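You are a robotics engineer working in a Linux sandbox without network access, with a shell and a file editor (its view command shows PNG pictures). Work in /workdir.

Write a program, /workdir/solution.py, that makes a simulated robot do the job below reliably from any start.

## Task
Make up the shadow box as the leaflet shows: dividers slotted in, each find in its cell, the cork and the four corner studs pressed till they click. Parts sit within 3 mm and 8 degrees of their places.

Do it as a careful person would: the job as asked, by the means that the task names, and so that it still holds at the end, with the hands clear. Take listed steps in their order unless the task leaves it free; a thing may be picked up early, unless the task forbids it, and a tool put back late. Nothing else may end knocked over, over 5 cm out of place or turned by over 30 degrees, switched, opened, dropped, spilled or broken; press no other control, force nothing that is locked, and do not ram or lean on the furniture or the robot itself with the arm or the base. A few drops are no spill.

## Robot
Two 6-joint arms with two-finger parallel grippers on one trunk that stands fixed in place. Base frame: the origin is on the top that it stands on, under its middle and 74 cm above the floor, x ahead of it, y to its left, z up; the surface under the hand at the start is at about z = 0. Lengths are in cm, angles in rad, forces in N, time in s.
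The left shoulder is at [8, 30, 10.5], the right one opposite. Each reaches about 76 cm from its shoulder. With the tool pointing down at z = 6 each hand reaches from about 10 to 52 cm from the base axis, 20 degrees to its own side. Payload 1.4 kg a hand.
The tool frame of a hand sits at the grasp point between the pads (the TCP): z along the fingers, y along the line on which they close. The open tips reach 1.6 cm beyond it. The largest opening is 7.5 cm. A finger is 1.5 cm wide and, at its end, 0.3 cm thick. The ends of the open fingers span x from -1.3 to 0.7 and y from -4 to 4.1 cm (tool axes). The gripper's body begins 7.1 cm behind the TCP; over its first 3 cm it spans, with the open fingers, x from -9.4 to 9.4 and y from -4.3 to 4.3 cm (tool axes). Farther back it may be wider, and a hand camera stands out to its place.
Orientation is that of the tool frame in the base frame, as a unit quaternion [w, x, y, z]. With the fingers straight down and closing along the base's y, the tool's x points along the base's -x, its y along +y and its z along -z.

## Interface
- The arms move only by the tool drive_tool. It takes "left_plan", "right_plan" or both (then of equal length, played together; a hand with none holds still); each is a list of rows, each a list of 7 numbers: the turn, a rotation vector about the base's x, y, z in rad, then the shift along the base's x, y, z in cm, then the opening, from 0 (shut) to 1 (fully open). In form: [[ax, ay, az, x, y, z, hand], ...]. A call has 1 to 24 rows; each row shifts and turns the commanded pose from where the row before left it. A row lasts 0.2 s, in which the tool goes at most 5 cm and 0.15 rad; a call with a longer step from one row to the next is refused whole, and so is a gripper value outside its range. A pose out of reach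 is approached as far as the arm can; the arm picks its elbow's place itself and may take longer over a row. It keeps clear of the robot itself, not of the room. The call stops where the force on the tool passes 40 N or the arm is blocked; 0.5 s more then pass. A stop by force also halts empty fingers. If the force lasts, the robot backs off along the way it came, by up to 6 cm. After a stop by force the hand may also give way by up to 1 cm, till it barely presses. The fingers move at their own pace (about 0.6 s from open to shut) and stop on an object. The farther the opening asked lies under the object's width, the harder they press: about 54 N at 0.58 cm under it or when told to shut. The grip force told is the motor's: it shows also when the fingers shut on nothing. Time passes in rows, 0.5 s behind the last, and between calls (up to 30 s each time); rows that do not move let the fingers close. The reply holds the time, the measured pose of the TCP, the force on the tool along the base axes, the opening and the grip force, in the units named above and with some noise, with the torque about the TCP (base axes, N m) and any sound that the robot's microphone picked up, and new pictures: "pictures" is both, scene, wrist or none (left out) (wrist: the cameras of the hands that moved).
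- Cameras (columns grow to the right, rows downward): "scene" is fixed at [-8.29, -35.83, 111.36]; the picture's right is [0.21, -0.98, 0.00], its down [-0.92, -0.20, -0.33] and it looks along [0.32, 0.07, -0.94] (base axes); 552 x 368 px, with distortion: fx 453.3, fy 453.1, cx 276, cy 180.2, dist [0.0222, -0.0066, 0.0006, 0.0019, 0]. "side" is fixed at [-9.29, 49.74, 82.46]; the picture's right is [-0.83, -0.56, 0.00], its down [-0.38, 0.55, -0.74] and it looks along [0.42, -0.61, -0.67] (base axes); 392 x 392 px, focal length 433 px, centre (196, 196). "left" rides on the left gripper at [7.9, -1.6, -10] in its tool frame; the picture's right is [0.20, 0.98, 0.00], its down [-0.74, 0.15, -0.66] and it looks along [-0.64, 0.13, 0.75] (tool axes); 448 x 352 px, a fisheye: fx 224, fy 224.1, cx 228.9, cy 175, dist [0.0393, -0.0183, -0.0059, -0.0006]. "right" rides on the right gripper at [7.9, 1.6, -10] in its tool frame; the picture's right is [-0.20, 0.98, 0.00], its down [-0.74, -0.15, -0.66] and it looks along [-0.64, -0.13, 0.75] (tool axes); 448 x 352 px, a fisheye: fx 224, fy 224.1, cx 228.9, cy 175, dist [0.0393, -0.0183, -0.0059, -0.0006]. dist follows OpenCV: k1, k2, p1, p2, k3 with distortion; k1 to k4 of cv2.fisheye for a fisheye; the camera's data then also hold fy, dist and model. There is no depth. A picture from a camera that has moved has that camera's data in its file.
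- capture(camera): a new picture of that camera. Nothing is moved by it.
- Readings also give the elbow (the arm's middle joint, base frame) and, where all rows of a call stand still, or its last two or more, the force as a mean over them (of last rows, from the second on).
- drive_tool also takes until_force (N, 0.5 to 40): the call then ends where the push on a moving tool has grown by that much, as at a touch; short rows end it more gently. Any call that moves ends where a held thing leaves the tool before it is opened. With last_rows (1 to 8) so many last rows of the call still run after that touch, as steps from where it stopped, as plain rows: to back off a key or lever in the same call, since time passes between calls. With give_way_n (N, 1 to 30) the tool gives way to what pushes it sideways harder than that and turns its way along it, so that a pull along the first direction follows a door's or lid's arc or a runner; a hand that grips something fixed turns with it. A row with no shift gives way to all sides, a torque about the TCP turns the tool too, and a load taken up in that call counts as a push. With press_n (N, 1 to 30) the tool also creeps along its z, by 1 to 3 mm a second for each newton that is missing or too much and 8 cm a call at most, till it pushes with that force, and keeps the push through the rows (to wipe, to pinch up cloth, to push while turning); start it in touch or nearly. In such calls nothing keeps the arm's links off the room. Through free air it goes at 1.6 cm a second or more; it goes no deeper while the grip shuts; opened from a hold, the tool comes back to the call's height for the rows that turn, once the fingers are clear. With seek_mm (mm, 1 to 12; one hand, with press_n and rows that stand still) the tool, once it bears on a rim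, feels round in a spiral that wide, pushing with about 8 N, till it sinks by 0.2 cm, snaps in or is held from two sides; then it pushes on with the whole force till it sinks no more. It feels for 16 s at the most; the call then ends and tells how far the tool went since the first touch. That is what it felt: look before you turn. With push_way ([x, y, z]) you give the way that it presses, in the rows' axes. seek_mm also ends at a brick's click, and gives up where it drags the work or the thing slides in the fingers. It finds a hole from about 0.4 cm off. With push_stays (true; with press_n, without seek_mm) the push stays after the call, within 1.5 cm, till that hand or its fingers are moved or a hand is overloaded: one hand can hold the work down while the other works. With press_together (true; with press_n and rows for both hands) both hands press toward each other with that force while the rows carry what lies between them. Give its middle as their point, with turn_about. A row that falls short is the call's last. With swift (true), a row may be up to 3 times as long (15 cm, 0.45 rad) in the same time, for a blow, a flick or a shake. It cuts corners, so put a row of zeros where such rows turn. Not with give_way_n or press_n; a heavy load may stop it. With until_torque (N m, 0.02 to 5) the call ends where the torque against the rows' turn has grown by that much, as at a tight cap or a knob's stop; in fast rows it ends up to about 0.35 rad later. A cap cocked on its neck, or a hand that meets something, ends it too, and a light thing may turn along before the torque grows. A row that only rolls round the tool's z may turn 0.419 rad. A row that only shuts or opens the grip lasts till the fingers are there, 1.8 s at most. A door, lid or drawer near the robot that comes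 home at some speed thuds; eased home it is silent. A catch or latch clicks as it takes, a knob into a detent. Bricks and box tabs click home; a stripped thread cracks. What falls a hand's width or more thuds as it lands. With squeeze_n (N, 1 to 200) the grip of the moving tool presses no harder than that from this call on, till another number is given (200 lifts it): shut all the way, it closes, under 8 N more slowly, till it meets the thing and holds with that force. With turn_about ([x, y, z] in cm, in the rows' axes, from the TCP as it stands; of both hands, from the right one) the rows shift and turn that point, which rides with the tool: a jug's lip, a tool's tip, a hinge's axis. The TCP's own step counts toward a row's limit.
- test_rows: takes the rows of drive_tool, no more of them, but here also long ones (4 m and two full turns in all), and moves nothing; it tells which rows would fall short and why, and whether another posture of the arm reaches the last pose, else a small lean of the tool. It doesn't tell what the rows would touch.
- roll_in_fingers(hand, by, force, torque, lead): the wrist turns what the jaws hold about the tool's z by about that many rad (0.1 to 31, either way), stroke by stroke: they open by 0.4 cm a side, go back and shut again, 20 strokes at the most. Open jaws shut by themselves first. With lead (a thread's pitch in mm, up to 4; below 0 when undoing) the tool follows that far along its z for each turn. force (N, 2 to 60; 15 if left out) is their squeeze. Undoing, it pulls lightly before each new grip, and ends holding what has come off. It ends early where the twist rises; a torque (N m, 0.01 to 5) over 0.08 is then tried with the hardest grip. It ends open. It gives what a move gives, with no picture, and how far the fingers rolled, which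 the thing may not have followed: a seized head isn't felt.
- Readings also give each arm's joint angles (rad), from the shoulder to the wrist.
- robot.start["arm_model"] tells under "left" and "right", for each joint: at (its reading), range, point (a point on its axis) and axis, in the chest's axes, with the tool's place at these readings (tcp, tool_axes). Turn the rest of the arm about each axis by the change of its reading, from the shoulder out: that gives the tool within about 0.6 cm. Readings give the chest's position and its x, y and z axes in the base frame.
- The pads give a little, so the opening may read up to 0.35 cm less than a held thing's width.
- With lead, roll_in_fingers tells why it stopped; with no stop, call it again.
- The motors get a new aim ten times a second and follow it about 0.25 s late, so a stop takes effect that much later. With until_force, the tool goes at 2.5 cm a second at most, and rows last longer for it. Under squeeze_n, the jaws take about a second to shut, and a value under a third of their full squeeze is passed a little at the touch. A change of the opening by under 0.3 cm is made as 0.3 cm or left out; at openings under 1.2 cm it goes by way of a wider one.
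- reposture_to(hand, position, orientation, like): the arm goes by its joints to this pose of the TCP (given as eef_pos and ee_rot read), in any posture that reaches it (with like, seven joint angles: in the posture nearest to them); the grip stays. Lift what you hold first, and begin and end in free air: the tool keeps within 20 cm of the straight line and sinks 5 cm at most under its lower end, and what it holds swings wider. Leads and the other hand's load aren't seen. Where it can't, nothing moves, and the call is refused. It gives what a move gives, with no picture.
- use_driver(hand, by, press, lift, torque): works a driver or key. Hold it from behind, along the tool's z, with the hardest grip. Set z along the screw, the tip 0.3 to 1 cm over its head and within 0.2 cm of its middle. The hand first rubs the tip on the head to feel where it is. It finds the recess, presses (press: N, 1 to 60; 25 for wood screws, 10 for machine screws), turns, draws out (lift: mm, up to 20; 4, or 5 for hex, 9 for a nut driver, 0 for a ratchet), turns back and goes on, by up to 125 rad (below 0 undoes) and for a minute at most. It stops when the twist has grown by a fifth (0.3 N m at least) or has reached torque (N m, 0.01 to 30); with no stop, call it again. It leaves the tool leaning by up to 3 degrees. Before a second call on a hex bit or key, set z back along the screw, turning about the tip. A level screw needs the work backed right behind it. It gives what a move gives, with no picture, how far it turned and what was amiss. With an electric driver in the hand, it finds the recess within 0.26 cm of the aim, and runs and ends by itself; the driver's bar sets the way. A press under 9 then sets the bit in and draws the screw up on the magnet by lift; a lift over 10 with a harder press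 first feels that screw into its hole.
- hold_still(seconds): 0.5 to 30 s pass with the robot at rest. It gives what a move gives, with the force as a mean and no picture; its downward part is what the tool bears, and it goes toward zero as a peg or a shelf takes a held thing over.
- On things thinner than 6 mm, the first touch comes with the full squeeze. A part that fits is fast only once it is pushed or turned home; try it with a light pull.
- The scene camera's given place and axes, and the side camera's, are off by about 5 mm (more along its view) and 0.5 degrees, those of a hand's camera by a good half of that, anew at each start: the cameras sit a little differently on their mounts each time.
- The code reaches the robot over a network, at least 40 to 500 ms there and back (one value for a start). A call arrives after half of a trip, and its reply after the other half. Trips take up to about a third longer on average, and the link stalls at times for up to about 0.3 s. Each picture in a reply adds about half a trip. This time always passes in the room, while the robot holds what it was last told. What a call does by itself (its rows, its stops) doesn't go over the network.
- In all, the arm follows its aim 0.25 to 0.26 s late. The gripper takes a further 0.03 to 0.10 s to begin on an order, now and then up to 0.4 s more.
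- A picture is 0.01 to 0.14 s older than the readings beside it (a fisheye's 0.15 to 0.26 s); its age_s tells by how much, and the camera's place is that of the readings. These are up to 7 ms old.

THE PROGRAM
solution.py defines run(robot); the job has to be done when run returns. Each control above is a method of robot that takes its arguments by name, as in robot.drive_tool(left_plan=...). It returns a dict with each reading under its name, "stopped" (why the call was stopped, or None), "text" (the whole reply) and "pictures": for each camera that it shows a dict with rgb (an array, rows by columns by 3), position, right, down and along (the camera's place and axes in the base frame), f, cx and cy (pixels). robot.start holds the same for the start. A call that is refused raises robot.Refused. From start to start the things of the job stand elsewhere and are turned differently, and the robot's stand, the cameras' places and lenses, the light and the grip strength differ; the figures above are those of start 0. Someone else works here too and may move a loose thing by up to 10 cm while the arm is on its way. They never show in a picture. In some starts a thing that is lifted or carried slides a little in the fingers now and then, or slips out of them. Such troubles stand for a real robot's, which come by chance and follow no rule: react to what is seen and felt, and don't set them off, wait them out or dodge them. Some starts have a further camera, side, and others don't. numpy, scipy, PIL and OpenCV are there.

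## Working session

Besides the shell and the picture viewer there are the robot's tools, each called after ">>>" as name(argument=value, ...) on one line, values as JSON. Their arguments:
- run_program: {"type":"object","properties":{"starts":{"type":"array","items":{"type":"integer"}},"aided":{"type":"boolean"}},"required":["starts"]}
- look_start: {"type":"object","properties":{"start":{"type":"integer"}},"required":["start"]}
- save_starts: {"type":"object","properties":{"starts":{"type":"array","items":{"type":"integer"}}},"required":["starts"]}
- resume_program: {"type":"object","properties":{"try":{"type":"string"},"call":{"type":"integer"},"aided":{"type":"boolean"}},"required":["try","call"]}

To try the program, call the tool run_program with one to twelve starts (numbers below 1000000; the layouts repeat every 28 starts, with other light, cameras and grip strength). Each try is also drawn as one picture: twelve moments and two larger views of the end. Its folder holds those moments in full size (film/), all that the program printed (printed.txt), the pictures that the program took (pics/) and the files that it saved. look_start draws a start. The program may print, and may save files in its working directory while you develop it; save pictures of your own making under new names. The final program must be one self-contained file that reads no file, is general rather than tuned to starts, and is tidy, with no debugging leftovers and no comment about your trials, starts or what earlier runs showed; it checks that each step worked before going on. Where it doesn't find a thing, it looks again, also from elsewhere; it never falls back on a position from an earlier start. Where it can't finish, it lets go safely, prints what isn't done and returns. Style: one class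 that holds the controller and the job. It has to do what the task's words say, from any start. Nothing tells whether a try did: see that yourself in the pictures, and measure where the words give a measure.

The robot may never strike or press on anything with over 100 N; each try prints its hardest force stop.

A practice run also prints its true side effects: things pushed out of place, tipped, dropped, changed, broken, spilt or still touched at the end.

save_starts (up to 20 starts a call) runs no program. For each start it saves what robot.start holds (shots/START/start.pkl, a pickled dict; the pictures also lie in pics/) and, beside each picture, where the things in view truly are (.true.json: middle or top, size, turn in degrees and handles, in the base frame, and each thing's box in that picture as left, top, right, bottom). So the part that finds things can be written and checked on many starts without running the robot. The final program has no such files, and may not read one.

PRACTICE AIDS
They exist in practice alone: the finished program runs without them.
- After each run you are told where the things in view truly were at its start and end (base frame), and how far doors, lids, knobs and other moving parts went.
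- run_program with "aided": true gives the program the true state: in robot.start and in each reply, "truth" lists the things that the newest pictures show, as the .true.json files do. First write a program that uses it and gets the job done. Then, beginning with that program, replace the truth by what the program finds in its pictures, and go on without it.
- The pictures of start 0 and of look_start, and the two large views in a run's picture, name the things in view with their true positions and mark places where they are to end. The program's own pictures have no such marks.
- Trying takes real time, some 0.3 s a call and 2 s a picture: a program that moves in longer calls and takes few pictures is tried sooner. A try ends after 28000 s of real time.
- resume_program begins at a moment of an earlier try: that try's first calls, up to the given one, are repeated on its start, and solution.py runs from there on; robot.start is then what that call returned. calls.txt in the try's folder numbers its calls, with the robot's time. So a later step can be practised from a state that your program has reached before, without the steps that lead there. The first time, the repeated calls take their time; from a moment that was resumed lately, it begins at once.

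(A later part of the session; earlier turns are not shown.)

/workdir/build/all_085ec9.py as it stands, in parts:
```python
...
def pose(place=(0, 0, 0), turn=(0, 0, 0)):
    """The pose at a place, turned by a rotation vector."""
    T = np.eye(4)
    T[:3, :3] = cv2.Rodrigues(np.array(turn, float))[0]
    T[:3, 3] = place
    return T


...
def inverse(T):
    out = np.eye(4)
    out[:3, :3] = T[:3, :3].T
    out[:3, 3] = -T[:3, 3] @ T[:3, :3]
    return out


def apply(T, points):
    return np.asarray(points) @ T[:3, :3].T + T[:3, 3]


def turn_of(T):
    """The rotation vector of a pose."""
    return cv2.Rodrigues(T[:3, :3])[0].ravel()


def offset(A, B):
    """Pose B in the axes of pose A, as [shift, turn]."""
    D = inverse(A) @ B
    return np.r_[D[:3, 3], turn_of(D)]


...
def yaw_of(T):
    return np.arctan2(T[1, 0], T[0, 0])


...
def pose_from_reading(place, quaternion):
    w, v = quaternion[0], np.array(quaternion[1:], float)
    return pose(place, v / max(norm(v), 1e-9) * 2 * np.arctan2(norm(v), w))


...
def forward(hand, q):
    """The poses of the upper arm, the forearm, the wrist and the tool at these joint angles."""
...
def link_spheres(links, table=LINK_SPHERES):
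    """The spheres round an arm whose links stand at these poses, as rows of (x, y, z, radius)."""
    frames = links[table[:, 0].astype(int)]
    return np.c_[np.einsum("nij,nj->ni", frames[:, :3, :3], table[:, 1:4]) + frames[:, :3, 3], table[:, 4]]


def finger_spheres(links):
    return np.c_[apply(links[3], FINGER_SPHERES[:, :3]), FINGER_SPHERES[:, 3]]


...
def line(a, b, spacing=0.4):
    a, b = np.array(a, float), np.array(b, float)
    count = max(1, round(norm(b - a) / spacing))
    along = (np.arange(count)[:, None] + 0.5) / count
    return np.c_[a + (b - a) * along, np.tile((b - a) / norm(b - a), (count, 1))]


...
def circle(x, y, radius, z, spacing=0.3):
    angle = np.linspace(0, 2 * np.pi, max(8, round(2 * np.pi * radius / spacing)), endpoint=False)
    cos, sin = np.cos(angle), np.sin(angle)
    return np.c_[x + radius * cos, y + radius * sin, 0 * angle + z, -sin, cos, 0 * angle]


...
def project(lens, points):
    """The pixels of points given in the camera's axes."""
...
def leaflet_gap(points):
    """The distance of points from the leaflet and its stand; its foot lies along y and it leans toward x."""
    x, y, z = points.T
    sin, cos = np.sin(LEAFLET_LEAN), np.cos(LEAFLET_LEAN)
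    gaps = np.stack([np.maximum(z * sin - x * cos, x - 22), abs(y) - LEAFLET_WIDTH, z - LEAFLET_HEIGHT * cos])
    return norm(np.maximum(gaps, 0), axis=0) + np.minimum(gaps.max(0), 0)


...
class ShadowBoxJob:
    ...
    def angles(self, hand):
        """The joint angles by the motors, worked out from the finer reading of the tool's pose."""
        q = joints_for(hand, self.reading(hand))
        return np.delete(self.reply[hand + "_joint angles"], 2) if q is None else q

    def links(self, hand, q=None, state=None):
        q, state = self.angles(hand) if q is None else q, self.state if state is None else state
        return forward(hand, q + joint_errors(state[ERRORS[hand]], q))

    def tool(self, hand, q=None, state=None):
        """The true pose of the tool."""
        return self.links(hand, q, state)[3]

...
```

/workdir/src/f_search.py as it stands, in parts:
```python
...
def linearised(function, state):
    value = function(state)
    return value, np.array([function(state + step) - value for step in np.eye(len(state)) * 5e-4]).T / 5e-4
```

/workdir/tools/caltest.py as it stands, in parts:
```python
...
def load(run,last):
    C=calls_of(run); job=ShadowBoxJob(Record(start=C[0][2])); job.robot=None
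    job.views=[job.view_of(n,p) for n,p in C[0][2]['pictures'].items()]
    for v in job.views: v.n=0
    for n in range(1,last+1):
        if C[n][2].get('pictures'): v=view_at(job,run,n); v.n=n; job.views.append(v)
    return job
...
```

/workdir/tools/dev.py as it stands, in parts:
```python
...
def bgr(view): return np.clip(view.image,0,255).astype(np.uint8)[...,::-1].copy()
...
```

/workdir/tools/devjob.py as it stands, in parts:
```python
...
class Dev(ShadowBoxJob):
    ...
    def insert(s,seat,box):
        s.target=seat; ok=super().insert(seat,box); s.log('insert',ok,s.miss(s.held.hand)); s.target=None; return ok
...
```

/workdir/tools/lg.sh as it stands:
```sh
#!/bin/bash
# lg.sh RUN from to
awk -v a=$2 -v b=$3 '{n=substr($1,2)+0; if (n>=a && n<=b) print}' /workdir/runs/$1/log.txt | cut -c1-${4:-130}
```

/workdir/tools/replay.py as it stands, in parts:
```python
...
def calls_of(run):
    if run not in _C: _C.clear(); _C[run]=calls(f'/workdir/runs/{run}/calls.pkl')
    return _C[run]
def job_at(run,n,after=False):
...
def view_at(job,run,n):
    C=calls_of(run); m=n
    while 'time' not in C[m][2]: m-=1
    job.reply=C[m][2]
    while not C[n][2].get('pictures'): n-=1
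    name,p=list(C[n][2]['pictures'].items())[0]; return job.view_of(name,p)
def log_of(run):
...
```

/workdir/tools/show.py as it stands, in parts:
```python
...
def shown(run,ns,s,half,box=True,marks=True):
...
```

View /workdir/v/a.png

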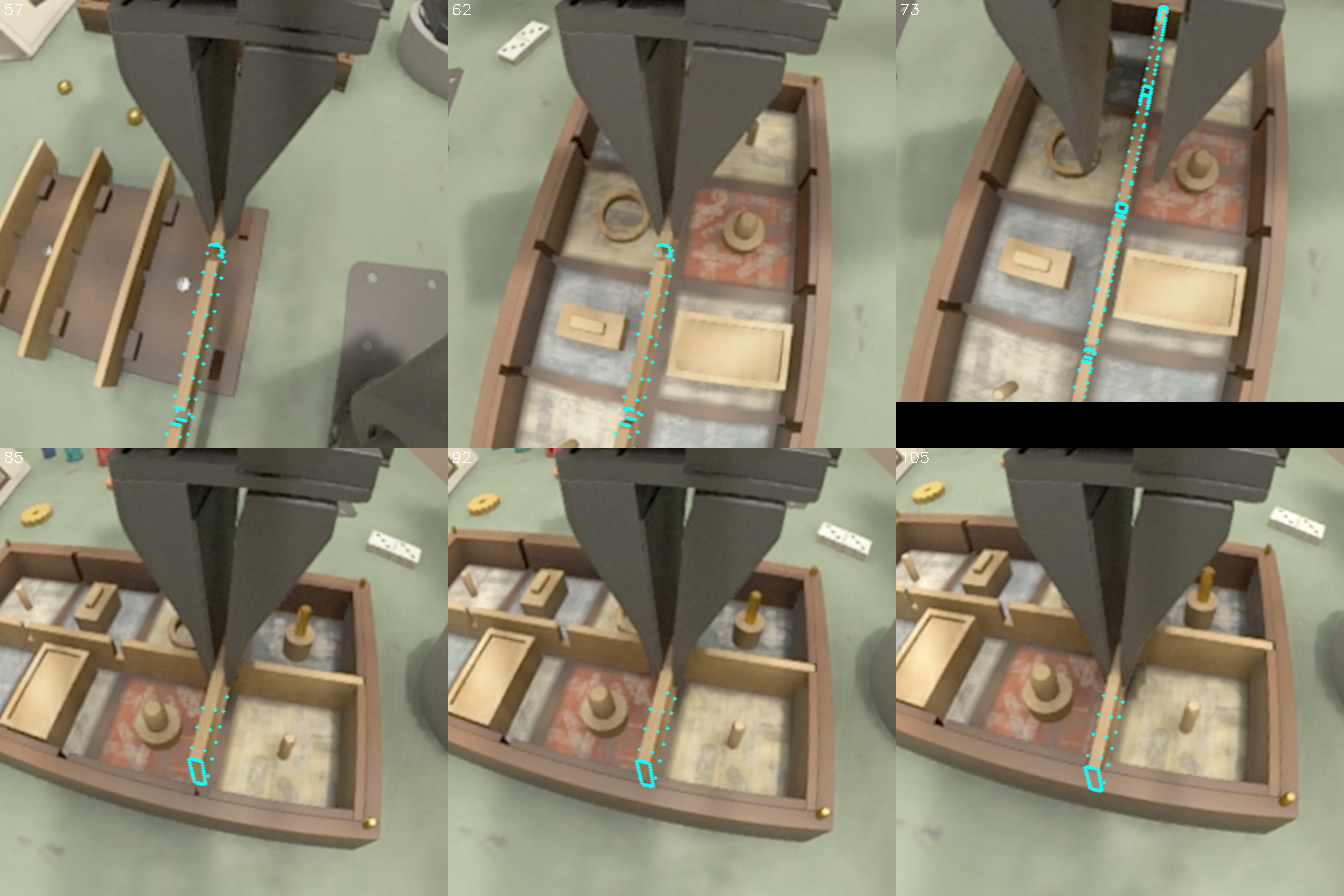

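```bash
cd /workdir/tools; cat > /tmp/s.py <<'E'
import sys; sys.path.insert(0,'/workdir/tools')
from replay import *
np.set_printoptions(precision=2,suppress=True,linewidth=150)
for k in (66,67,69,70,71,75,77,78,74,76):
  run=f'024_start{k}'; C=calls_of(run); L=log_of(run); D=[];F=[];E=[]
  for n,t,kind,hand in L:
    m=re.match(r'settle (\w+) n (\d) err \[(.*?)\]',t)
    if m and hand: F.append(C[n][2][hand+'_force']); E.append(norm(np.array(m.group(3).split(),float)))
  for hand in HANDS:
    r=C[0][2]; aim=pose_from_reading(r[hand+'_eef_pos'],r[hand+'_ee_rot'])
    for n,(name,a,r) in enumerate(C):
        if name!='drive_tool' or hand+'_plan' not in a: continue
        for row in a[hand+'_plan']:
            aim=aim.copy(); aim[:3,:3]=pose(turn=np.round(row[:3],4))[:3,:3]@aim[:3,:3]; aim[:3,3]+=np.round(row[3:6],2)
        T=pose_from_reading(r[hand+'_eef_pos'],r[hand+'_ee_rot'])
        if r['stopped'] or 'out of reach' in r['text']: aim=T
        elif a.get('pictures') and len(a[hand+'_plan'])>7 and T[2,3]>7 and not np.any(np.array(a[hand+'_plan'])[-2:,:6]): D.append([norm(aim[:3,3]-T[:3,3]),norm(turn_of(aim@inverse(T)))*100])
  F=np.array(F);D=np.array(D)
  print(k,'lag',np.percentile(D[:,0],[50,90,100]),np.percentile(D[:,1],[50,90,100]),'Fz',np.percentile(F[:,2],[0,50,90,100]),'|F|',np.percentile(norm(F,axis=1),[90,100]),'err',np.percentile(E,[50,90,100]))
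E
python /tmp/s.py
```

```text
66 lag [0.2  0.36 0.51] [1.   1.79 2.31] Fz [-3.1   0.5   1.18  1.6 ] |F| [1.95 3.18] err [0.09 0.26 2.64]
67 lag [0.17 0.28 0.41] [0.81 1.24 1.69] Fz [-0.5  0.5  1.2  1.9] |F| [1.78 3.08] err [0.09 0.25 0.35]
69 lag [0.17 0.26 0.39] [0.84 1.28 1.57] Fz [-0.9  0.4  1.1  1.9] |F| [1.86 5.1 ] err [0.1  0.22 0.38]
70 lag [0.27 0.49 1.73] [1.16 1.89 8.03] Fz [-0.9  0.4  1.9  7. ] |F| [3.12 7.17] err [0.14 0.3  0.59]
71 lag [0.16 0.28 0.37] [0.92 1.38 2.02] Fz [-0.7  0.4  1.3  3. ] |F| [2.28 4.02] err [0.11 0.25 0.39]
75 lag [0.23 0.39 0.56] [0.91 1.42 2.06] Fz [-0.9   0.4   0.96  1.6 ] |F| [1.92 3.13] err [0.12 0.28 0.43]
77 lag [0.17 0.3  0.38] [1.22 1.73 2.12] Fz [-0.7  0.4  1.1  3.5] |F| [1.95 4.06] err [0.1  0.21 0.39]
78 lag [0.19 0.31 0.57] [0.79 1.24 1.52] Fz [-1.1   0.6   1.27  2.2 ] |F| [1.87 3.27] err [0.11 0.22 0.4 ]
74 lag [0.23 0.35 0.43] [0.91 1.35 1.81] Fz [-1.   0.3  1.   2.3] |F| [1.79 3.42] err [0.18 0.83 1.7 ]
76 lag [0.25 2.53 2.74] [1.19 7.3  7.88] Fz [-0.7  0.6  1.  29.4] |F| [ 2.73 29.88] err [0.11 0.46 1.71]
```

```bash
cd /workdir; for k in 70 66 67 78 60 74; do echo == $k; grep " drive False" runs/024_start$k/log.txt | cut -c1-210 | sed 's/hand out of reach, approached as far as the arm can//'; done; grep PLAN runs/024_start70/log.txt | tail -12 | cut -c1-120
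```

```text
== 70
#408 t729 drive False None ["right : row 1 (row 1: the arm would meet the robot's body; short by 0.7 cm and 0.017 rad)"]
#409 t730 drive False None ["right : row 1 (row 1: the arm would meet the robot's body; short by 1.6 cm and 0.052 rad)"]
#410 t731 drive False None ["right : row 1 (row 1: the arm would meet the robot's body; short by 0.5 cm and 0.0 rad)"]
#414 t736 drive False stopped in row 2 (right hand): the arm was blocked (hand on the robot's body); the commanded pose is now the measured one ["stopped in row 2 (right hand): the arm was blocked (hand on the 
#622 t1112 drive False stopped in row 8 (left hand): the arm was blocked (hand on something outside); the commanded pose is now the measured one ['stopped in row 8 (left hand): the arm was blocked (hand on some
#634 t1136 drive False stopped in row 8 (left hand): the arm was blocked (hand on something outside); the commanded pose is now the measured one ['stopped in row 8 (left hand): the arm was blocked (hand on some
#643 t1152 drive False stopped in row 8 (left hand): the arm was blocked (hand on something outside); the commanded pose is now the measured one ['stopped in row 8 (left hand): the arm was blocked (hand on some
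#651 t1166 drive False stopped in row 8 (left hand): the arm was blocked (hand on something outside); the commanded pose is now the measured one ['stopped in row 8 (left hand): the arm was blocked (hand on some
#662 t1185 drive False stopped in row 8 (left hand): the arm was blocked (hand on something outside); the commanded pose is now the measured one ['stopped in row 8 (left hand): the arm was blocked (hand on some
#674 t1209 drive False stopped in row 8 (left hand): the arm was blocked (hand on something outside); the commanded pose is now the measured one ['stopped in row 8 (left hand): the arm was blocked (hand on some
#686 t1232 drive False stopped in row 8 (left hand): the arm was blocked (hand on something outside); the commanded pose is now the measured one ['stopped in row 8 (left hand): the arm was blocked (hand on some
== 66
#193 t391 drive False None ["right : row 2 (row 2: the arm would meet the robot's body; short by 1.7 cm and 0.0 rad)"]
#194 t392 drive False None ["right : row 1 (row 1: the arm would meet the robot's body; short by 2.8 cm and 0.017 rad)"]
== 67
== 78
== 60
#822 t1676 drive False None ['left : row 2 (row 2: joint 4 at its end (1 is at the shoulder); short by 0.4 cm and 0.0 rad)']
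== 74
#635 t1340 drive False stopped in row 3 (right hand): the held thing left the tool; the commanded pose is now the measured one ['stopped in row 3 (right hand): the held thing left the tool; the commanded pose i
#437 t775 PLAN mask right lean 0 cost 1.4 w3.1/5.1 lead 0 gap 11.7 from [37 -32] to [32 -8] 
#455 t803 PLAN corner stud right lean 10 cost 1.6 w1.2/3.2 lead 0 gap 14.5 from [32 7] to [23 3] 
#475 t836 PLAN corner stud left lean 10 cost 1.6 w1.2/3.2 lead 0 gap 14.7 from [45 22] to [36 1] 
#488 t862 PLAN corner stud left lean 10 cost 1.7 w1.2/3.2 lead 0 gap 15.3 from [45 22] to [36 1] 
#497 t877 PLAN corner stud left lean 10 cost 1.7 w1.2/3.2 lead 0 gap 17.9 from [45 22] to [36 1] 
#507 t894 PLAN corner stud left lean 10 cost 1.8 w1.2/3.2 lead 0 gap 18.0 from [45 22] to [36 1] 
#592 t1058 PLAN corner stud left lean 30 cost 2.8 w1.2/3.2 lead 0 gap 17.8 from [56 24] to [20 -22] 
#594 t1063 PLAN corner stud left lean 30 cost 2.8 w1.2/3.2 lead 0 gap 16.9 from [51 29] to [20 -22] 
#699 t1257 PLAN corner stud right lean 20 cost 5.4 w1.2/2.5 lead 0 gap 0.6 from [5 17] to [33 -23] 
#706 t1266 PLAN corner stud right lean 30 cost 6.5 w1.2/2.5 lead 3 gap 0.5 from [5 17] to [33 -23] 
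#709 t1266 PLAN corner stud left lean 20 cost 6.9 w1.2/2.5 lead 3 gap 0.9 from [5 17] to [11 0] relay
#728 t1299 PLAN corner stud right lean 0 cost 1.6 w1.2/3.2 lead 0 gap 2.2 from [11 -0] to [33 -23] 
```

```bash
cd /workdir; tools/lg.sh 024_start70 400 416 150 | cut -c1-130; echo ...; tools/lg.sh 024_start70 475 510 110; echo ...; tools/lg.sh 024_start70 585 640 120 | head -40
```

```text
#401 t713  glide rise  err [0.12 0.12 -0.95] F [-0 -1 0] 
#401 t713  box share 0.92 n 298 [0.02 0.03 0.04] [-1 -1 1]
#401 t713 SEATED domino rating 0.96 share 0.96 n 95 [0.03 -0.02 0.00] [7 -4 -5]
#401 t713 PLAN mask right lean 0 cost 4.3 w3.1/4.4 lead 0 gap 0.6 from [6 -16] to [32 -8] 
#406 t725  measure mask 0.88 [0.18 -0.48 0.11 0.02]
#408 t729 drive False None ["right hand out of reach, approached as far as the arm can: row 1 (row 1: the arm would meet the robot
#409 t730 drive False None ["right hand out of reach, approached as far as the arm can: row 1 (row 1: the arm would meet the robot
#409 t730  settle True n 3 err [0.29 0.45 0.25] 
#410 t731 drive False None ["right hand out of reach, approached as far as the arm can: row 1 (row 1: the arm would meet the robot
#410 t731  glide feel_table  err [0.29 0.45 1.90] F [0 1 1] 
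#410 t731  table None
#412 t733  glide rise  err [-0.28 -0.99 -0.70] F [1 1 -4] 
#412 t733 pick False
#412 t733 PLAN mask right lean 10 cost 5.3 w4.5/5.8 lead 0 gap 1.4 from [7 -16] to [37 -32] relay
#414 t736 drive False stopped in row 2 (right hand): the arm was blocked (hand on the robot's body); the commanded pose is now the
#414 t736 PLAN mask right lean 0 cost 7.8 w3.1/4.4 lead 0 gap 0.3 from [7 -16] to [32 -8] 
...
#475 t836  glide rise  err [0.10 -0.06 -0.53] F [-1 -1 0] 
#475 t836  box share 0.87 n 179 [0.03 -0.01 -0.02] [-4 5 -2]
#475 t836 SEATED corner stud rating 0.79 share 0.79 n 15 [-0.05 0.06 0.01] [-2 -0 0]
#475 t836 PLAN corner stud left lean 10 cost 1.6 w1.2/3.2 lead 0 gap 14.7 from [45 22] to [36 1] 
#480 t850  measure corner stud 1.00 [-0.27 -0.43 0.01 -0.00]
#481 t852  settle True n 1 err [-0.12 -0.18 0.18] 
#482 t853  glide feel_table  err [0.27 -0.32 1.23] F [-4 1 8] 
#482 t853  table 0.68
#485 t859  settle True n 3 err [-0.03 -0.06 0.12] 
#486 t860  close False 0.0 39.7 
#488 t862  glide rise  err [-0.07 0.15 -0.69] F [-0 -0 -2] 
#488 t862 pick False
#488 t862 PLAN corner stud left lean 10 cost 1.7 w1.2/3.2 lead 0 gap 15.3 from [45 22] to [36 1] 
#490 t866  measure corner stud 1.00 [0.05 0.05 0.03 0.00]
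#491 t868  settle True n 1 err [0.15 0.01 0.09] 
#492 t870  glide feel_table  err [0.22 -0.02 1.53] F [-3 1 7] 
#492 t870  table 0.98
#494 t874  settle True n 2 err [0.00 0.06 -0.05] 
#495 t875  close False 0.0 39.8 
#497 t877  glide rise  err [-0.13 0.14 -0.47] F [-4 0 -0] 
#497 t877 pick False
#497 t877 PLAN corner stud left lean 10 cost 1.7 w1.2/3.2 lead 0 gap 17.9 from [45 22] to [36 1] 
#499 t882  measure corner stud 1.00 [0.07 0.11 -0.00 0.00]
#500 t884  settle True n 1 err [0.04 0.09 0.20] 
#501 t885  glide feel_table  err [0.02 0.01 1.01] F [-2 1 8] 
#501 t885  table 0.46
#504 t891  settle True n 3 err [-0.03 -0.08 0.11] 
#505 t892  close False 0.0 40.4 
#507 t894  glide rise  err [-0.05 -0.06 -0.58] F [-1 0 -1] 
#507 t894 pick False
#507 t894 PLAN corner stud left lean 10 cost 1.8 w1.2/3.2 lead 0 gap 18.0 from [45 22] to [36 1] 
#509 t900  measure corner stud 1.00 [-0.06 -0.09 0.03 0.00]
#510 t902  settle True n 1 err [-0.09 0.11 0.08] 
...
#586 t1049  settle True n 3 err [0.04 0.02 -0.20] miss [-0.10 0.05 0.66] -2
#587 t1051  glide insert  err [0.03 0.13 0.34] F [0 0 5] miss [-0.01 -0.01 0.15] -0
#588 t1052  glide press 6 err [0.01 0.14 0.26] F [-0 -1 9] miss [0.01 -0.00 0.07] -0
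#589 t1054 drive True None ['heard: snap']
#589 t1054  glide press 12 err [-0.02 0.17 0.08] F [0 0 14] miss [0.06 0.00 -0.12] -0
#589 t1054 insert True miss [0.06 0.00 -0.12] -0
#590 t1056  glide ease  err [0.10 -0.04 0.22] F [2 -3 2] 
#592 t1058  glide rise  err [-0.11 0.12 -0.83] F [0 0 -0] 
#592 t1058  box share 0.94 n 254 [0.04 -0.03 0.08] [-5 -2 -2]
#592 t1058 SEATED corner stud rating 0.85 share 0.85 n 17 [-0.02 0.03 0.00] [0 1 -0]
#592 t1058 PLAN corner stud left lean 30 cost 2.8 w1.2/3.2 lead 0 gap 17.8 from [56 24] to [20 -22] 
#594 t1063  measure corner stud 0.03 [-1.89 -0.96 0.00 0.00]
#594 t1063 LOOK_AGAIN
#594 t1063   look_again -> None
#594 t1063 pick False
#594 t1063 PLAN corner stud left lean 30 cost 2.8 w1.2/3.2 lead 0 gap 16.9 from [51 29] to [20 -22] 
#596 t1066  measure corner stud 0.95 [0.05 -0.03 -0.04 0.00]
#597 t1068  settle True n 1 err [0.01 0.16 0.28] 
#598 t1070  glide feel_table  err [0.05 0.07 0.38] F [-1 0 5] 
#598 t1070  table -0.17
#602 t1077  settle True n 4 err [-0.01 0.06 -0.11] 
#603 t1078  close True 1.16 52.3 [0.06 -0.00 0.13]
#604 t1080  glide rise  err [-0.08 0.01 -0.85] F [-2 0 -1] 
#604 t1080  held merit 0.47 n 7 [-0.00 -0.00 0.00] [0 1 0]  
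#604 t1080 pick True
#606 t1085  box share 0.84 n 154 [-0.00 -0.60 0.02] [-7 -3 -3]
#606 t1085  held merit 0.99 n 14 [-0.07 0.01 0.04] [-0 -1 -0]  
#608 t1089  settle True n 2 err [0.15 -0.10 0.48] miss [-0.17 -0.05 1.49] -7
#609 t1089  box share 0.90 n 145 [-0.09 -0.17 -0.01] [-9 -2 4]
#609 t1089  held merit 0.93 n 13 [-0.00 0.01 0.00] [-0 -1 0]  miss [-0.12 0.11 1.52] -8
#611 t1093  settle True n 2 err [0.01 -0.09 0.06] miss [-0.08 0.05 0.92] 1
#612 t1094  glide insert  err [-0.03 0.00 0.71] F [-1 1 2] miss [-0.01 0.03 0.52] 1
#612 t1094  BLOCKED excess -0.04 miss [-0.01 0.03 0.52] 1
#613 t1094  box share 0.82 n 113 [-0.03 -0.08 -0.02] [-5 -0 6]
#613 t1094  held merit 0.93 n 13 [-0.00 0.00 0.00] [0 -1 0]  miss [0.09 0.06 0.58] -2
#617 t1102  settle True n 4 err [0.00 -0.01 -0.16] miss [-0.01 0.01 0.70] -6
#618 t1103  glide insert  err [0.08 -0.12 0.36] F [-0 -2 1] miss [-0.16 0.01 0.18] -2
#619 t1106  glide press 6 err [-0.04 -0.05 0.15] F [1 0 6] miss [-0.02 0.08 -0.05] -5
#620 t1108  glide press 12 err [-0.07 0.15 -0.12] F [-1 -1 12] miss [0.17 -0.03 -0.33] 2
#621 t1110  glide press 18 err [-0.10 0.22 -0.34] F [0 -2 17] miss [0.25 -0.06 -0.55] -1
```

```bash
cd /workdir; tools/lg.sh 024_start70 510 530 110 | head -12; echo ...; tools/lg.sh 024_start70 622 700 100 | grep -v "box share\|held merit\|drive False" | head -60; cd tools; cat > /tmp/s.py <<'E'
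import sys; sys.path.insert(0,'/workdir/tools')
from show import *
ims=shown('024_start70',[482,492,501,609,613,624],2.2,100,box=False)
cv2.imwrite('/workdir/v/a.png',np.vstack([np.hstack(ims[:3]),np.hstack(ims[3:])]))
E
python /tmp/s.py
```

```text
#510 t902  settle True n 1 err [-0.09 0.11 0.08] 
#511 t903  glide feel_table  err [0.01 -0.08 0.74] F [-4 2 4] 
#511 t903  table 0.19
#516 t912  settle True n 5 err [0.05 -0.01 -0.16] 
#517 t913  close True 1.16 52.2 [-0.00 0.01 0.32]
#518 t915  glide rise  err [-0.20 0.09 -0.56] F [-1 0 -0] 
#518 t915  held merit 0.86 n 12 [0.00 -0.00 0.00] [0 0 0]  
#518 t915 pick True
#520 t918  box share 0.91 n 286 [-0.15 0.07 -0.11] [1 1 2]
#520 t918  held merit 0.51 n 13 [0.00 0.00 0.00] [0 0 0]  
#522 t922  settle True n 2 err [0.04 0.02 0.05] miss [-0.01 -0.05 1.06] 6
#523 t922  box share 0.88 n 230 [-0.10 0.08 -0.05] [-3 -0 1]
...
#622 t1112  glide press 24 err [-0.05 -0.12 0.18] F [0 -0 3] miss [-0.09 0.12 -0.01] 2
#623 t1113  glide ease  err [0.13 0.02 0.12] F [-1 2 1] miss [-0.16 0.01 0.11] 6
#628 t1121  settle True n 4 err [-0.03 0.13 -0.08] miss [0.20 -0.06 0.78] -3
#629 t1122  glide insert  err [0.01 -0.08 0.59] F [0 -1 1] miss [-0.01 0.05 0.40] -4
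#630 t1127  WIGGLE insert miss [-0.07 0.08 0.25] -6
#631 t1129  glide press 6 err [0.02 -0.05 0.25] F [1 -2 8] miss [0.01 0.04 0.05] -3
#632 t1131  glide press 12 err [-0.04 0.16 0.00] F [-1 1 12] miss [0.22 -0.05 -0.20] -2
#633 t1134  glide press 18 err [-0.13 0.21 -0.27] F [-0 -0 18] miss [0.33 -0.02 -0.47] -7
#634 t1136  glide press 24 err [-0.06 -0.08 0.27] F [-1 0 3] miss [0.02 0.11 0.07] -3
#635 t1137  glide ease  err [0.02 -0.05 0.27] F [-1 1 -1] miss [-0.03 0.13 0.35] -2
#638 t1141  settle True n 2 err [-0.01 0.01 -0.16] miss [-0.06 -0.00 0.70] 3
#639 t1142  glide insert  err [0.05 -0.02 0.34] F [-0 0 2] miss [-0.12 -0.03 0.15] -0
#640 t1144  glide press 6 err [-0.06 0.02 0.15] F [0 1 6] miss [-0.02 0.04 -0.05] -7
#641 t1147  glide press 12 err [-0.07 0.19 -0.10] F [-0 0 13] miss [0.14 -0.06 -0.30] -7
#642 t1149  glide press 18 err [-0.12 0.34 -0.40] F [-1 -2 18] miss [0.30 -0.11 -0.61] -7
#643 t1152  glide press 24 err [-0.03 -0.04 0.17] F [1 -2 2] miss [-0.09 0.05 -0.03] -5
#644 t1152  glide ease  err [-0.04 -0.04 0.16] F [1 -6 1] miss [-0.11 0.11 0.13] -10
#646 t1155  settle True n 1 err [0.04 0.05 0.03] miss [0.01 0.01 0.89] -7
#647 t1156  glide insert  err [0.19 -0.03 0.35] F [1 -2 1] miss [-0.14 -0.06 0.16] -1
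#648 t1159  glide press 6 err [0.05 0.04 0.08] F [1 -4 7] miss [-0.00 0.00 -0.11] 0
#649 t1161  glide press 12 err [0.00 0.22 -0.17] F [1 0 12] miss [0.19 -0.07 -0.38] 1
#650 t1163  glide press 18 err [-0.02 0.31 -0.48] F [0 -2 19] miss [0.28 -0.11 -0.69] -3
#651 t1166  glide press 24 err [0.10 0.01 0.11] F [-0 -0 4] miss [-0.06 -0.02 -0.09] -0
#652 t1167  glide ease  err [-0.11 -0.05 0.12] F [-0 -3 1] miss [-0.03 0.10 0.03] -3
#657 t1174  settle True n 4 err [0.13 0.05 -0.13] miss [-0.03 -0.20 0.72] -2
#658 t1176  glide insert  err [0.21 -0.06 0.29] F [-0 -2 1] miss [-0.19 -0.18 0.11] -3
#659 t1178  glide press 6 err [0.12 0.04 0.07] F [1 1 7] miss [-0.06 -0.18 -0.13] -2
#660 t1180  glide press 12 err [0.02 0.21 -0.25] F [-1 -1 12] miss [0.15 -0.21 -0.45] -1
#661 t1182  glide press 18 err [-0.09 0.30 -0.51] F [0 -2 18] miss [0.31 -0.17 -0.72] -6
#662 t1185  glide press 24 err [0.11 -0.02 0.11] F [-1 1 4] miss [-0.10 -0.14 -0.08] -4
#663 t1186  glide ease  err [0.03 -0.02 0.09] F [-0 -1 0] miss [-0.13 -0.15 0.01] -2
#668 t1193  settle True n 4 err [-0.02 0.11 -0.01] miss [0.24 -0.05 0.85] -3
#669 t1195  glide insert  err [0.01 -0.11 0.71] F [-1 -1 0] miss [0.03 0.07 0.52] -3
#670 t1200  WIGGLE insert miss [0.01 0.00 0.19] -8
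#671 t1202  glide press 6 err [0.03 -0.00 0.19] F [-0 -2 7] miss [0.12 -0.01 -0.01] -4
#672 t1204  glide press 12 err [-0.01 0.22 -0.04] F [-0 1 12] miss [0.33 -0.12 -0.25] -7
#673 t1206  glide press 18 err [-0.13 0.25 -0.36] F [1 -0 18] miss [0.44 -0.04 -0.56] -8
#674 t1209  glide press 24 err [0.01 -0.05 0.19] F [1 1 4] miss [0.09 0.04 -0.01] -5
#675 t1209  glide ease  err [0.07 -0.03 0.07] F [-1 5 -0] miss [0.02 0.00 0.06] -11
#680 t1217  settle True n 4 err [-0.08 0.07 0.10] miss [-0.04 0.02 0.96] 1
#681 t1218  glide insert  err [0.15 -0.22 0.85] F [-1 -1 2] miss [-0.43 0.03 0.67] 1
#682 t1223  WIGGLE insert miss [-0.61 -0.04 0.17] -1
#683 t1225  glide press 6 err [0.37 -0.23 0.12] F [1 -3 6] miss [-0.56 -0.14 -0.07] -1
#684 t1227  glide press 12 err [0.28 -0.05 -0.11] F [1 -2 11] miss [-0.35 -0.19 -0.31] 1
#685 t1230  glide press 18 err [0.16 0.07 -0.39] F [2 -4 17] miss [-0.17 -0.18 -0.60] -2
#686 t1232  glide press 24 err [0.44 -0.60 0.30] F [-1 -0 2] miss [-0.93 0.03 0.11] 2
#687 t1233  glide ease  err [0.12 0.19 0.01] F [-2 3 -1] miss [-0.85 -0.19 0.12] -3
#691 t1239  settle True n 3 err [0.01 0.04 -0.14] miss [0.13 0.05 0.72] -1
#692 t1240  glide insert  err [0.02 0.07 0.89] F [-0 -4 4] miss [0.11 0.05 0.70] -7
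#693 t1245  WIGGLE insert miss [0.29 0.11 0.24] -11
#694 t1247  glide press 6 err [-0.13 0.23 0.26] F [-1 -0 7] miss [0.35 0.07 0.06] -6
#695 t1250  glide press 12 err [-0.25 0.32 -0.10] F [0 -2 12] miss [0.52 0.11 -0.30] -9
#696 t1252 drive True None ['heard: snap']
#696 t1252  glide press 18 err [-0.35 0.52 -0.35] F [-0 -1 19] miss [0.75 0.07 -0.56] -11
#696 t1252 insert True miss [0.75 0.07 -0.56] -11
#697 t1254  glide ease  err [0.21 -0.32 0.62] F [-2 6 -1] 
#699 t1257  glide rise  err [0.04 0.25 -0.47] F [1 0 -1] 
#699 t1257 SEATED corner stud rating 0.83 share 0.83 n 31 [0.01 0.06 0.01] [-3 1 -0]
#699 t1257 PLAN corner stud right lean 20 cost 5.4 w1.2/2.5 lead 0 gap 0.6 from [5 17] to [33 -23] 
```

View /workdir/v/a.png

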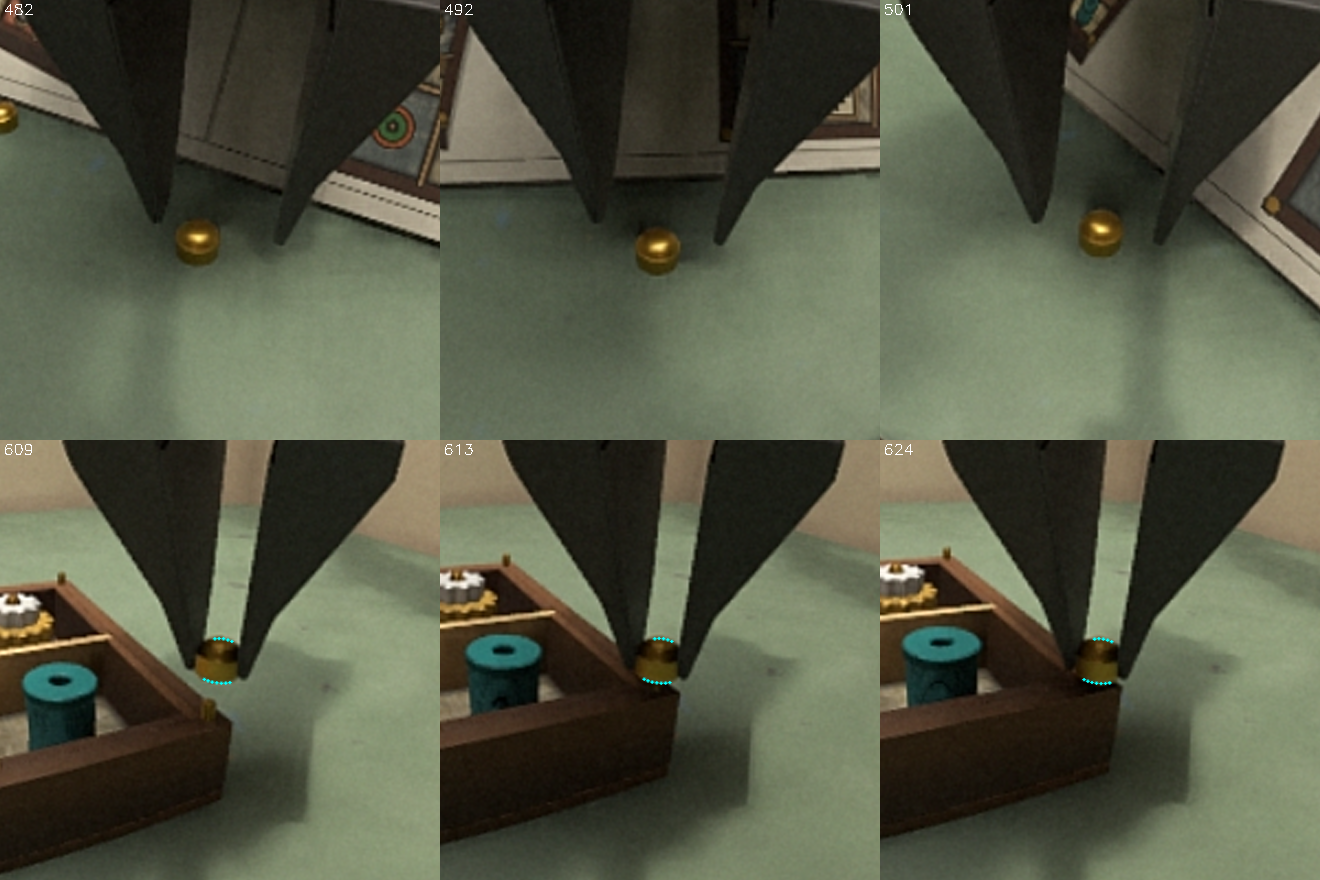

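```bash
cd /workdir/tools; cat > /tmp/s.py <<'E'
import sys; sys.path.insert(0,'/workdir/tools')
from replay import *
np.set_printoptions(precision=2,suppress=True,linewidth=150)
out=[]
for k in (66,67,69,70,71,75,77,78):
  run=f'024_start{k}'; C=calls_of(run); L=log_of(run); line=[]
  for n,t,kind,hand in L:
    m=re.match(r'glide press (\d+)',t)
    if m and ('snap' in C[n][2]['text'] or C[n][2]['stopped']):
        job=job_at(run,n); job.reply=C[n-1][2]; q=job.angles(hand)
        _,slope=linearised(lambda a: apply(job.tool(hand,a),(0,0,TIP))[2:],q)
        d=offset(forward(hand,q)[3],forward(hand,q-int(m.group(1))*slope[0]/JOINT_STIFFNESS)[3])
        line.append('%s%s:%s/%.0f/%.1f/%.2f'%('X' if C[n][2]['stopped'] else '',kind.name[:4][-1],m.group(1),C[n][2][hand+'_force'][2],norm(d[:3]),norm(d[3:])))
  print(k,' '.join(line))
run='024_start70'; C=calls_of(run)
for n in (482,492,501,511):
    job=job_at(run,n); v=view_at(job,run,n); L=job.links('left'); s=np.vstack([link_spheres(L),finger_spheres(L)])
    g=leaflet_gap(apply(inverse(job.leaflet),s[:,:3]))-s[:,3]; i=g.argmin()
    print(n,g.min(),i,s[i],job.tool('left')[:3,3],job.leaflet[:2,3],yaw_of(job.leaflet),C[n][2]['left_force'],C[n][2]['left_wrist_torque'])
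im=bgr(view_at(job,run,490)); v=view_at(job,run,490)
P=np.array([(0,y,0) for y in np.arange(-21,21.1,1)]+[(s*.5,y,s*.866) for y in (-21,21) for s in np.arange(0,28)])
for p in project(v.lens,apply(inverse(v.camera)@job.leaflet,P)): cv2.circle(im,tuple(int(x) for x in p),1,(255,255,0),-1)
cv2.imwrite('/workdir/v/a.png',cv2.resize(im[::-1,::-1],None,fx=2,fy=2))
E
python /tmp/s.py; grep -n "def find_leaflet" -A32 ../src/f_search.py
```

```text
66 k:18/18/4.6/0.07 n:12/14/3.0/0.09 n:18/18/6.2/0.18 n:12/15/3.1/0.09 n:18/16/6.6/0.18
67 k:18/19/5.0/0.12 n:12/16/2.9/0.09 n:29/30/7.3/0.22 n:18/19/6.3/0.17 n:12/15/2.5/0.09
69 k:18/20/3.5/0.03 n:12/14/3.3/0.10 n:18/19/5.2/0.15 n:12/15/4.5/0.16 n:18/17/11.6/0.39
70 k:12/15/2.3/0.02 n:12/16/3.5/0.10 n:12/14/4.8/0.16 Xn:24/3/15.4/0.52 Xn:24/3/15.4/0.52 Xn:24/2/15.3/0.52 Xn:24/4/15.3/0.52 Xn:24/4/15.3/0.52 Xn:24/4/15.3/0.52 Xn:24/2/15.4/0.52 n:18/19/11.7/0.39 n:12/16/2.1/0.02
71 k:18/21/3.4/0.01 n:18/22/4.3/0.14 n:12/13/3.0/0.06 n:12/17/2.1/0.07 n:12/15/3.6/0.10
75 k:18/19/3.9/0.03 n:18/19/5.0/0.15 n:18/20/4.1/0.13 n:12/16/2.1/0.08 n:18/16/7.1/0.17
77 k:18/20/3.0/0.01 n:12/15/2.7/0.09 n:12/15/2.8/0.07 n:12/17/2.5/0.09 n:18/16/7.1/0.18
78 k:18/18/6.5/0.19 n:12/15/3.3/0.10 n:12/14/2.6/0.08 n:12/15/2.1/0.08 n:29/28/10.4/0.31
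482 11.93766202998528 15 [49.8  17.42 11.95  2.4 ] [45.07 21.23  2.37] [ 48. -15.] -0.15707963267948966 [-3.7, 1.1, 7.9] [-0.48, -0.93, -0.22]
492 11.876959261099387 15 [47.2  15.73 12.11  2.4 ] [45.11 21.66  2.66] [ 48. -15.] -0.15707963267948966 [-3.2, 0.6, 7.3] [-0.17, -0.94, -0.08]
501 13.858067739503532 20 [45.6  20.1   5.46  2.5 ] [44.93 21.63  2.15] [ 48. -15.] -0.15707963267948966 [-2.1, 0.8, 8.1] [-0.18, -1.02, 0.03]
511 11.370678185701124 16 [48.95 16.59 11.23  2.4 ] [44.98 21.65  1.88] [ 48. -15.] -0.15707963267948966 [-3.6, 1.6, 3.6] [-0.23, -0.39, -0.02]
59:def find_leaflet(views):
60-    """The leaflet's foot: a leaning sheet that hides the table, with table in front of it and beside it."""
61-    across = np.arange(-LEAFLET_WIDTH + 0.7, LEAFLET_WIDTH, 1.4)
62-    beside = np.array([side * (LEAFLET_WIDTH + gap) for side in (-1, 1) for gap in (0.7, 1.7, 2.7)])
63-    front = np.array([(x, y) for x in (-0.7, -1.7, -2.7) for y in across])
64-    layers = [(top_view(views, table_likeness, 0), front, 2.0)]
65-    for z in (0.8, 2.5, 6, 11, 17):
66-        picture, x = top_view(views, table_likeness, z, steepest=0.1), z * np.tan(LEAFLET_LEAN)
67-        inside = np.r_[across, across[:2], across[-2:]]
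68-        layers += [(picture, np.c_[0 * inside + x, inside], -1.0), (picture, np.c_[0 * beside + x, beside], 0.4)]
69-    return best_matches(layers, np.arange(-75, 76, 3) * DEG, norm(GRID, axis=2) > 20)[0]
70-
71-
72-def find_box(views, allowed=True):
73-    """The box up to a half turn: a dark rim round light cells, with table all round it."""
74-    cells = np.array([np.add(cell(column, row), (i, j)) for column in range(4) for row in (-1, 1)
75-                      for i in (-1.5, 0, 1.5) for j in (-1.5, 0, 1.5)])
76-    light = top_view(views, lambda tones: np.clip(tones[..., LIGHT] + 0.25, -0.4, 0.4), 2)
77-    low, high = (top_view(views, table_likeness, z) for z in (0, RIM))
78-    around, rim = ring(BOX_LENGTH, BOX_WIDTH, (0.6, 1.6)), ring(BOX_LENGTH, BOX_WIDTH, (-0.6,))
79-    layers = [(low, around, 1.0), (high, around, 1.0), (low, rim, -1.0), (high, rim, -1.0), (high, cells, -0.5),
80-              (light, cells, 2.0), (light, rim, -2.0)]
81-    return best_matches(layers, np.arange(0, 180, 4) * DEG, allowed)[0]
82-
83-
84-def find_rack(views, allowed):
85-    """The dividers' rack: a dark brown plate with table all round it."""
86-    plate = np.array([(x, y) for x in np.arange(-5, 5.1) for y in np.arange(-8, 8.1)])
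87-    table = top_view(views, table_likeness, PLATE)
88-    brown = top_view(views, lambda tones: np.clip(tones[..., WARMTH] * 5, 0, 1), PLATE)
89-    layers = [(table, plate, -1.0), (brown, plate, 1.0), (table, ring(RACK_WIDTH, RACK_LENGTH, (0.7, 1.7)), 2.0)]
90-    return best_matches(layers, np.arange(0, 180, 3) * DEG, allowed)[0]
91-
```

View /workdir/v/a.png

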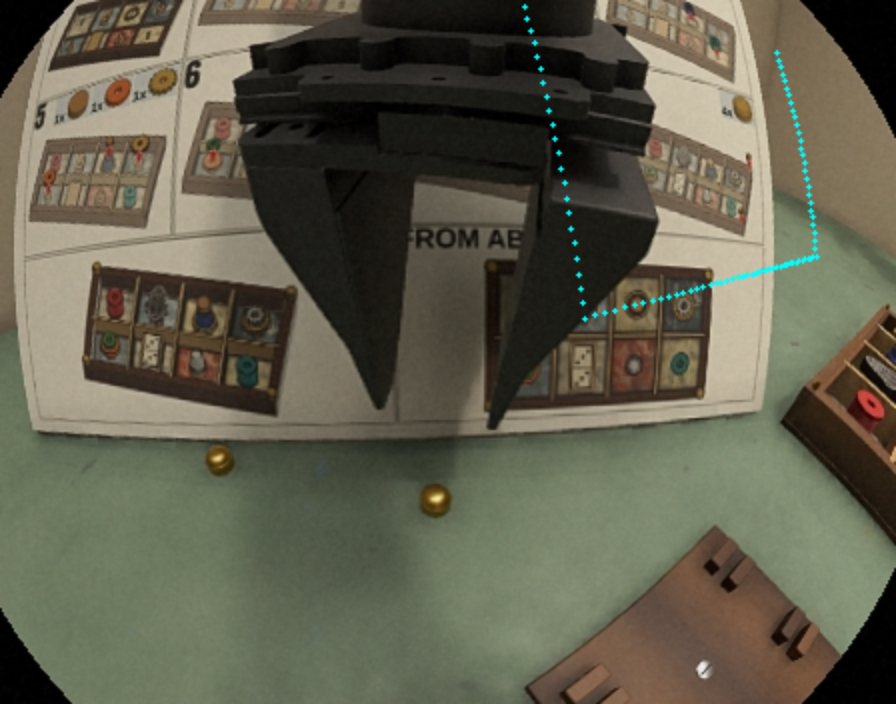

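```bash
cd /workdir; sed -n 1,58p src/f_search.py; grep -n "def table_edge" -A28 src/f_search.py; ls shots | tr '\n' ' '; python - <<'E'
import json,glob
f=sorted(glob.glob('/workdir/shots/14/pics/*scene*.true.json'))[0]
d=json.load(open(f)); print([x for x in (d if isinstance(d,list) else d.get('things',d)) if 'leaf' in str(x)][:2])
E
```

```text
# ------------------------------------------------------------------------------------ finding things

WARMTH, GREEN, LIGHT = range(3)
GRID = np.stack(np.meshgrid(np.arange(-25.0, 86), np.arange(-90.0, 91), indexing="ij"), -1)


def colours(image):
    """Warmth, greenness and lightness of each pixel; warmth and lightness are counted from the table's."""
    red, green, blue = cv2.split(np.log(cv2.GaussianBlur(image, (0, 0), 0.7) + 4))
    tones = np.dstack([red - blue, green - (red + blue) / 2, (red + green + blue) / 3])
    table = (abs(tones[..., GREEN] - 0.14) < 0.04) & (tones[..., LIGHT] > 3.9) & (abs(tones[..., WARMTH] - 0.2) < 0.45)
    return tones - (np.median(tones[table], 0) if table.sum() > 500 else (0.15, 0, 4.9)) * np.array([1, 0, 1], np.float32)


def table_likeness(tones):
    """From -1 on other things to 1 on the green table."""
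    return np.clip(np.minimum((tones[..., GREEN] - 0.085) / 0.025, (0.3 - abs(tones[..., WARMTH])) / 0.08), -1, 1)


def top_view(views, measure, z, grid=GRID, steepest=0.25):
    """A measure of the pixels' colours, laid on the level plane at height z and averaged over the views."""
    total, weights = np.zeros(grid.shape[:2]), np.zeros(grid.shape[:2])
    for view in views:
        points = np.dstack([grid, np.full(grid.shape[:2], z)])
        local = apply(inverse(view.camera), points)
        pixels = project(view.lens, local)
        slope = (view.camera[2, 3] - z) / norm(local, axis=2)
        weight = (sample(view.clear, pixels) > 200) * (slope > steepest) * slope ** 2
        total += weight * measure(sample(view.tones, pixels))
        weights += weight
    return total / (weights + 0.03)


def best_matches(layers, yaws, allowed=True, grid=GRID, count=1):
    """The flat poses at which a pattern scores highest, the best first.

    A layer is (top view, points, weight); its score is the weight times the view's mean under the points.
    """
    spacing = grid[1, 0, 0] - grid[0, 0, 0]
    half = int(max(norm(points, axis=1).max() for _, points, _ in layers) / spacing) + 1
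    best, best_yaw = np.full(grid.shape[:2], -9, np.float32), np.zeros(grid.shape[:2])
    for yaw in yaws:
        score = 0
        for picture, points, weight in layers:
            kernel = np.zeros((2 * half + 1,) * 2, np.float32)
            cells = np.round(points @ flat_pose(0, 0, yaw)[:2, :2].T / spacing).astype(int) + half
            np.add.at(kernel, tuple(cells.T), weight / len(points))
            score = score + cv2.filter2D(picture.astype(np.float32), -1, kernel, borderType=cv2.BORDER_CONSTANT)
        better = allowed & (score > best)
        best[better], best_yaw[better] = score[better], yaw
    peaks = np.argwhere((best >= cv2.dilate(best, np.ones((9, 9), np.uint8))) & (best > -9))
    return [flat_pose(*grid[i, j], best_yaw[i, j]) for i, j in peaks[np.argsort(-best[tuple(peaks.T)])[:count]]]


def ring(a, b, margins):
    return np.vstack([rectangle(0, 0, a + margin, b + margin, 0, 1)[:, :2] for margin in margins])


140:def table_edge(views):
141-    """The convex outline of the table as far as it was seen, as rows of (normal, distance)."""
142-    seen = (top_view(views, table_likeness, 0, steepest=0.4) > 0.3).astype(np.uint8)
143-    seen = cv2.morphologyEx(seen, cv2.MORPH_OPEN, np.ones((5, 5), np.uint8))
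144-    feet = [SHOULDER[hand][:2] + (x, y) for hand in HANDS for x in (-24, 10) for y in (-8, 8)]
145-    corners = cv2.convexHull(np.vstack([GRID[seen > 0], feet]).astype(np.float32))[:, 0]
146-    sides = np.roll(corners, -1, 0) - corners
147-    normals = sides[:, ::-1] * (1, -1) / norm(sides, axis=1, keepdims=True)
148-    return np.c_[normals, (normals * corners).sum(1)]
149-
150-
151-def clear_pixels(lens, camera, spheres, gripper=None):
152-    """Where a picture isn't taken up by the robot. The gripper is its pose in the camera's axes and its opening."""
153-    rays = pixel_rays(lens)
154-    centres = apply(inverse(camera), spheres[:, :3])
155-    distances = norm(centres, axis=1)
156-    limits = np.sqrt(np.maximum(distances ** 2 - spheres[:, 3] ** 2, 1))
157-    coarse = (rays[::2, ::2] @ centres.T.astype(np.float32) < limits).all(2).astype(np.uint8) * 255
158-    clear = cv2.resize(coarse, rays.shape[1::-1], interpolation=cv2.INTER_NEAREST)
159-    if gripper:
160-        where, opening = gripper
161-        clear[rays[..., 2] < 0.51] = 0
162-        pieces = [finger[i:i + 2].reshape(-1, 3) for finger in finger_points(opening, FINGER_SECTIONS)
163-                  for i in range(len(finger) - 1)]
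164-        pieces += [[(x, y + dy, z) for x in (0.8, -9) for dy in (0, 2) for z in (-6, -11)] for y in range(-5, 5, 2)]
165-        for piece in pieces:
166-            cv2.fillConvexPoly(clear, cv2.convexHull(project(lens, apply(where, piece)).round().astype(np.int32)), 0)
167-    return cv2.erode(clear, np.ones((5, 5), np.uint8), borderValue=0)
168-
0 1 10 11 12 13 14 15 16 17 18 19 2 20 21 22 23 24 25 26 27 3 4 5 6 7 8 9 []
```

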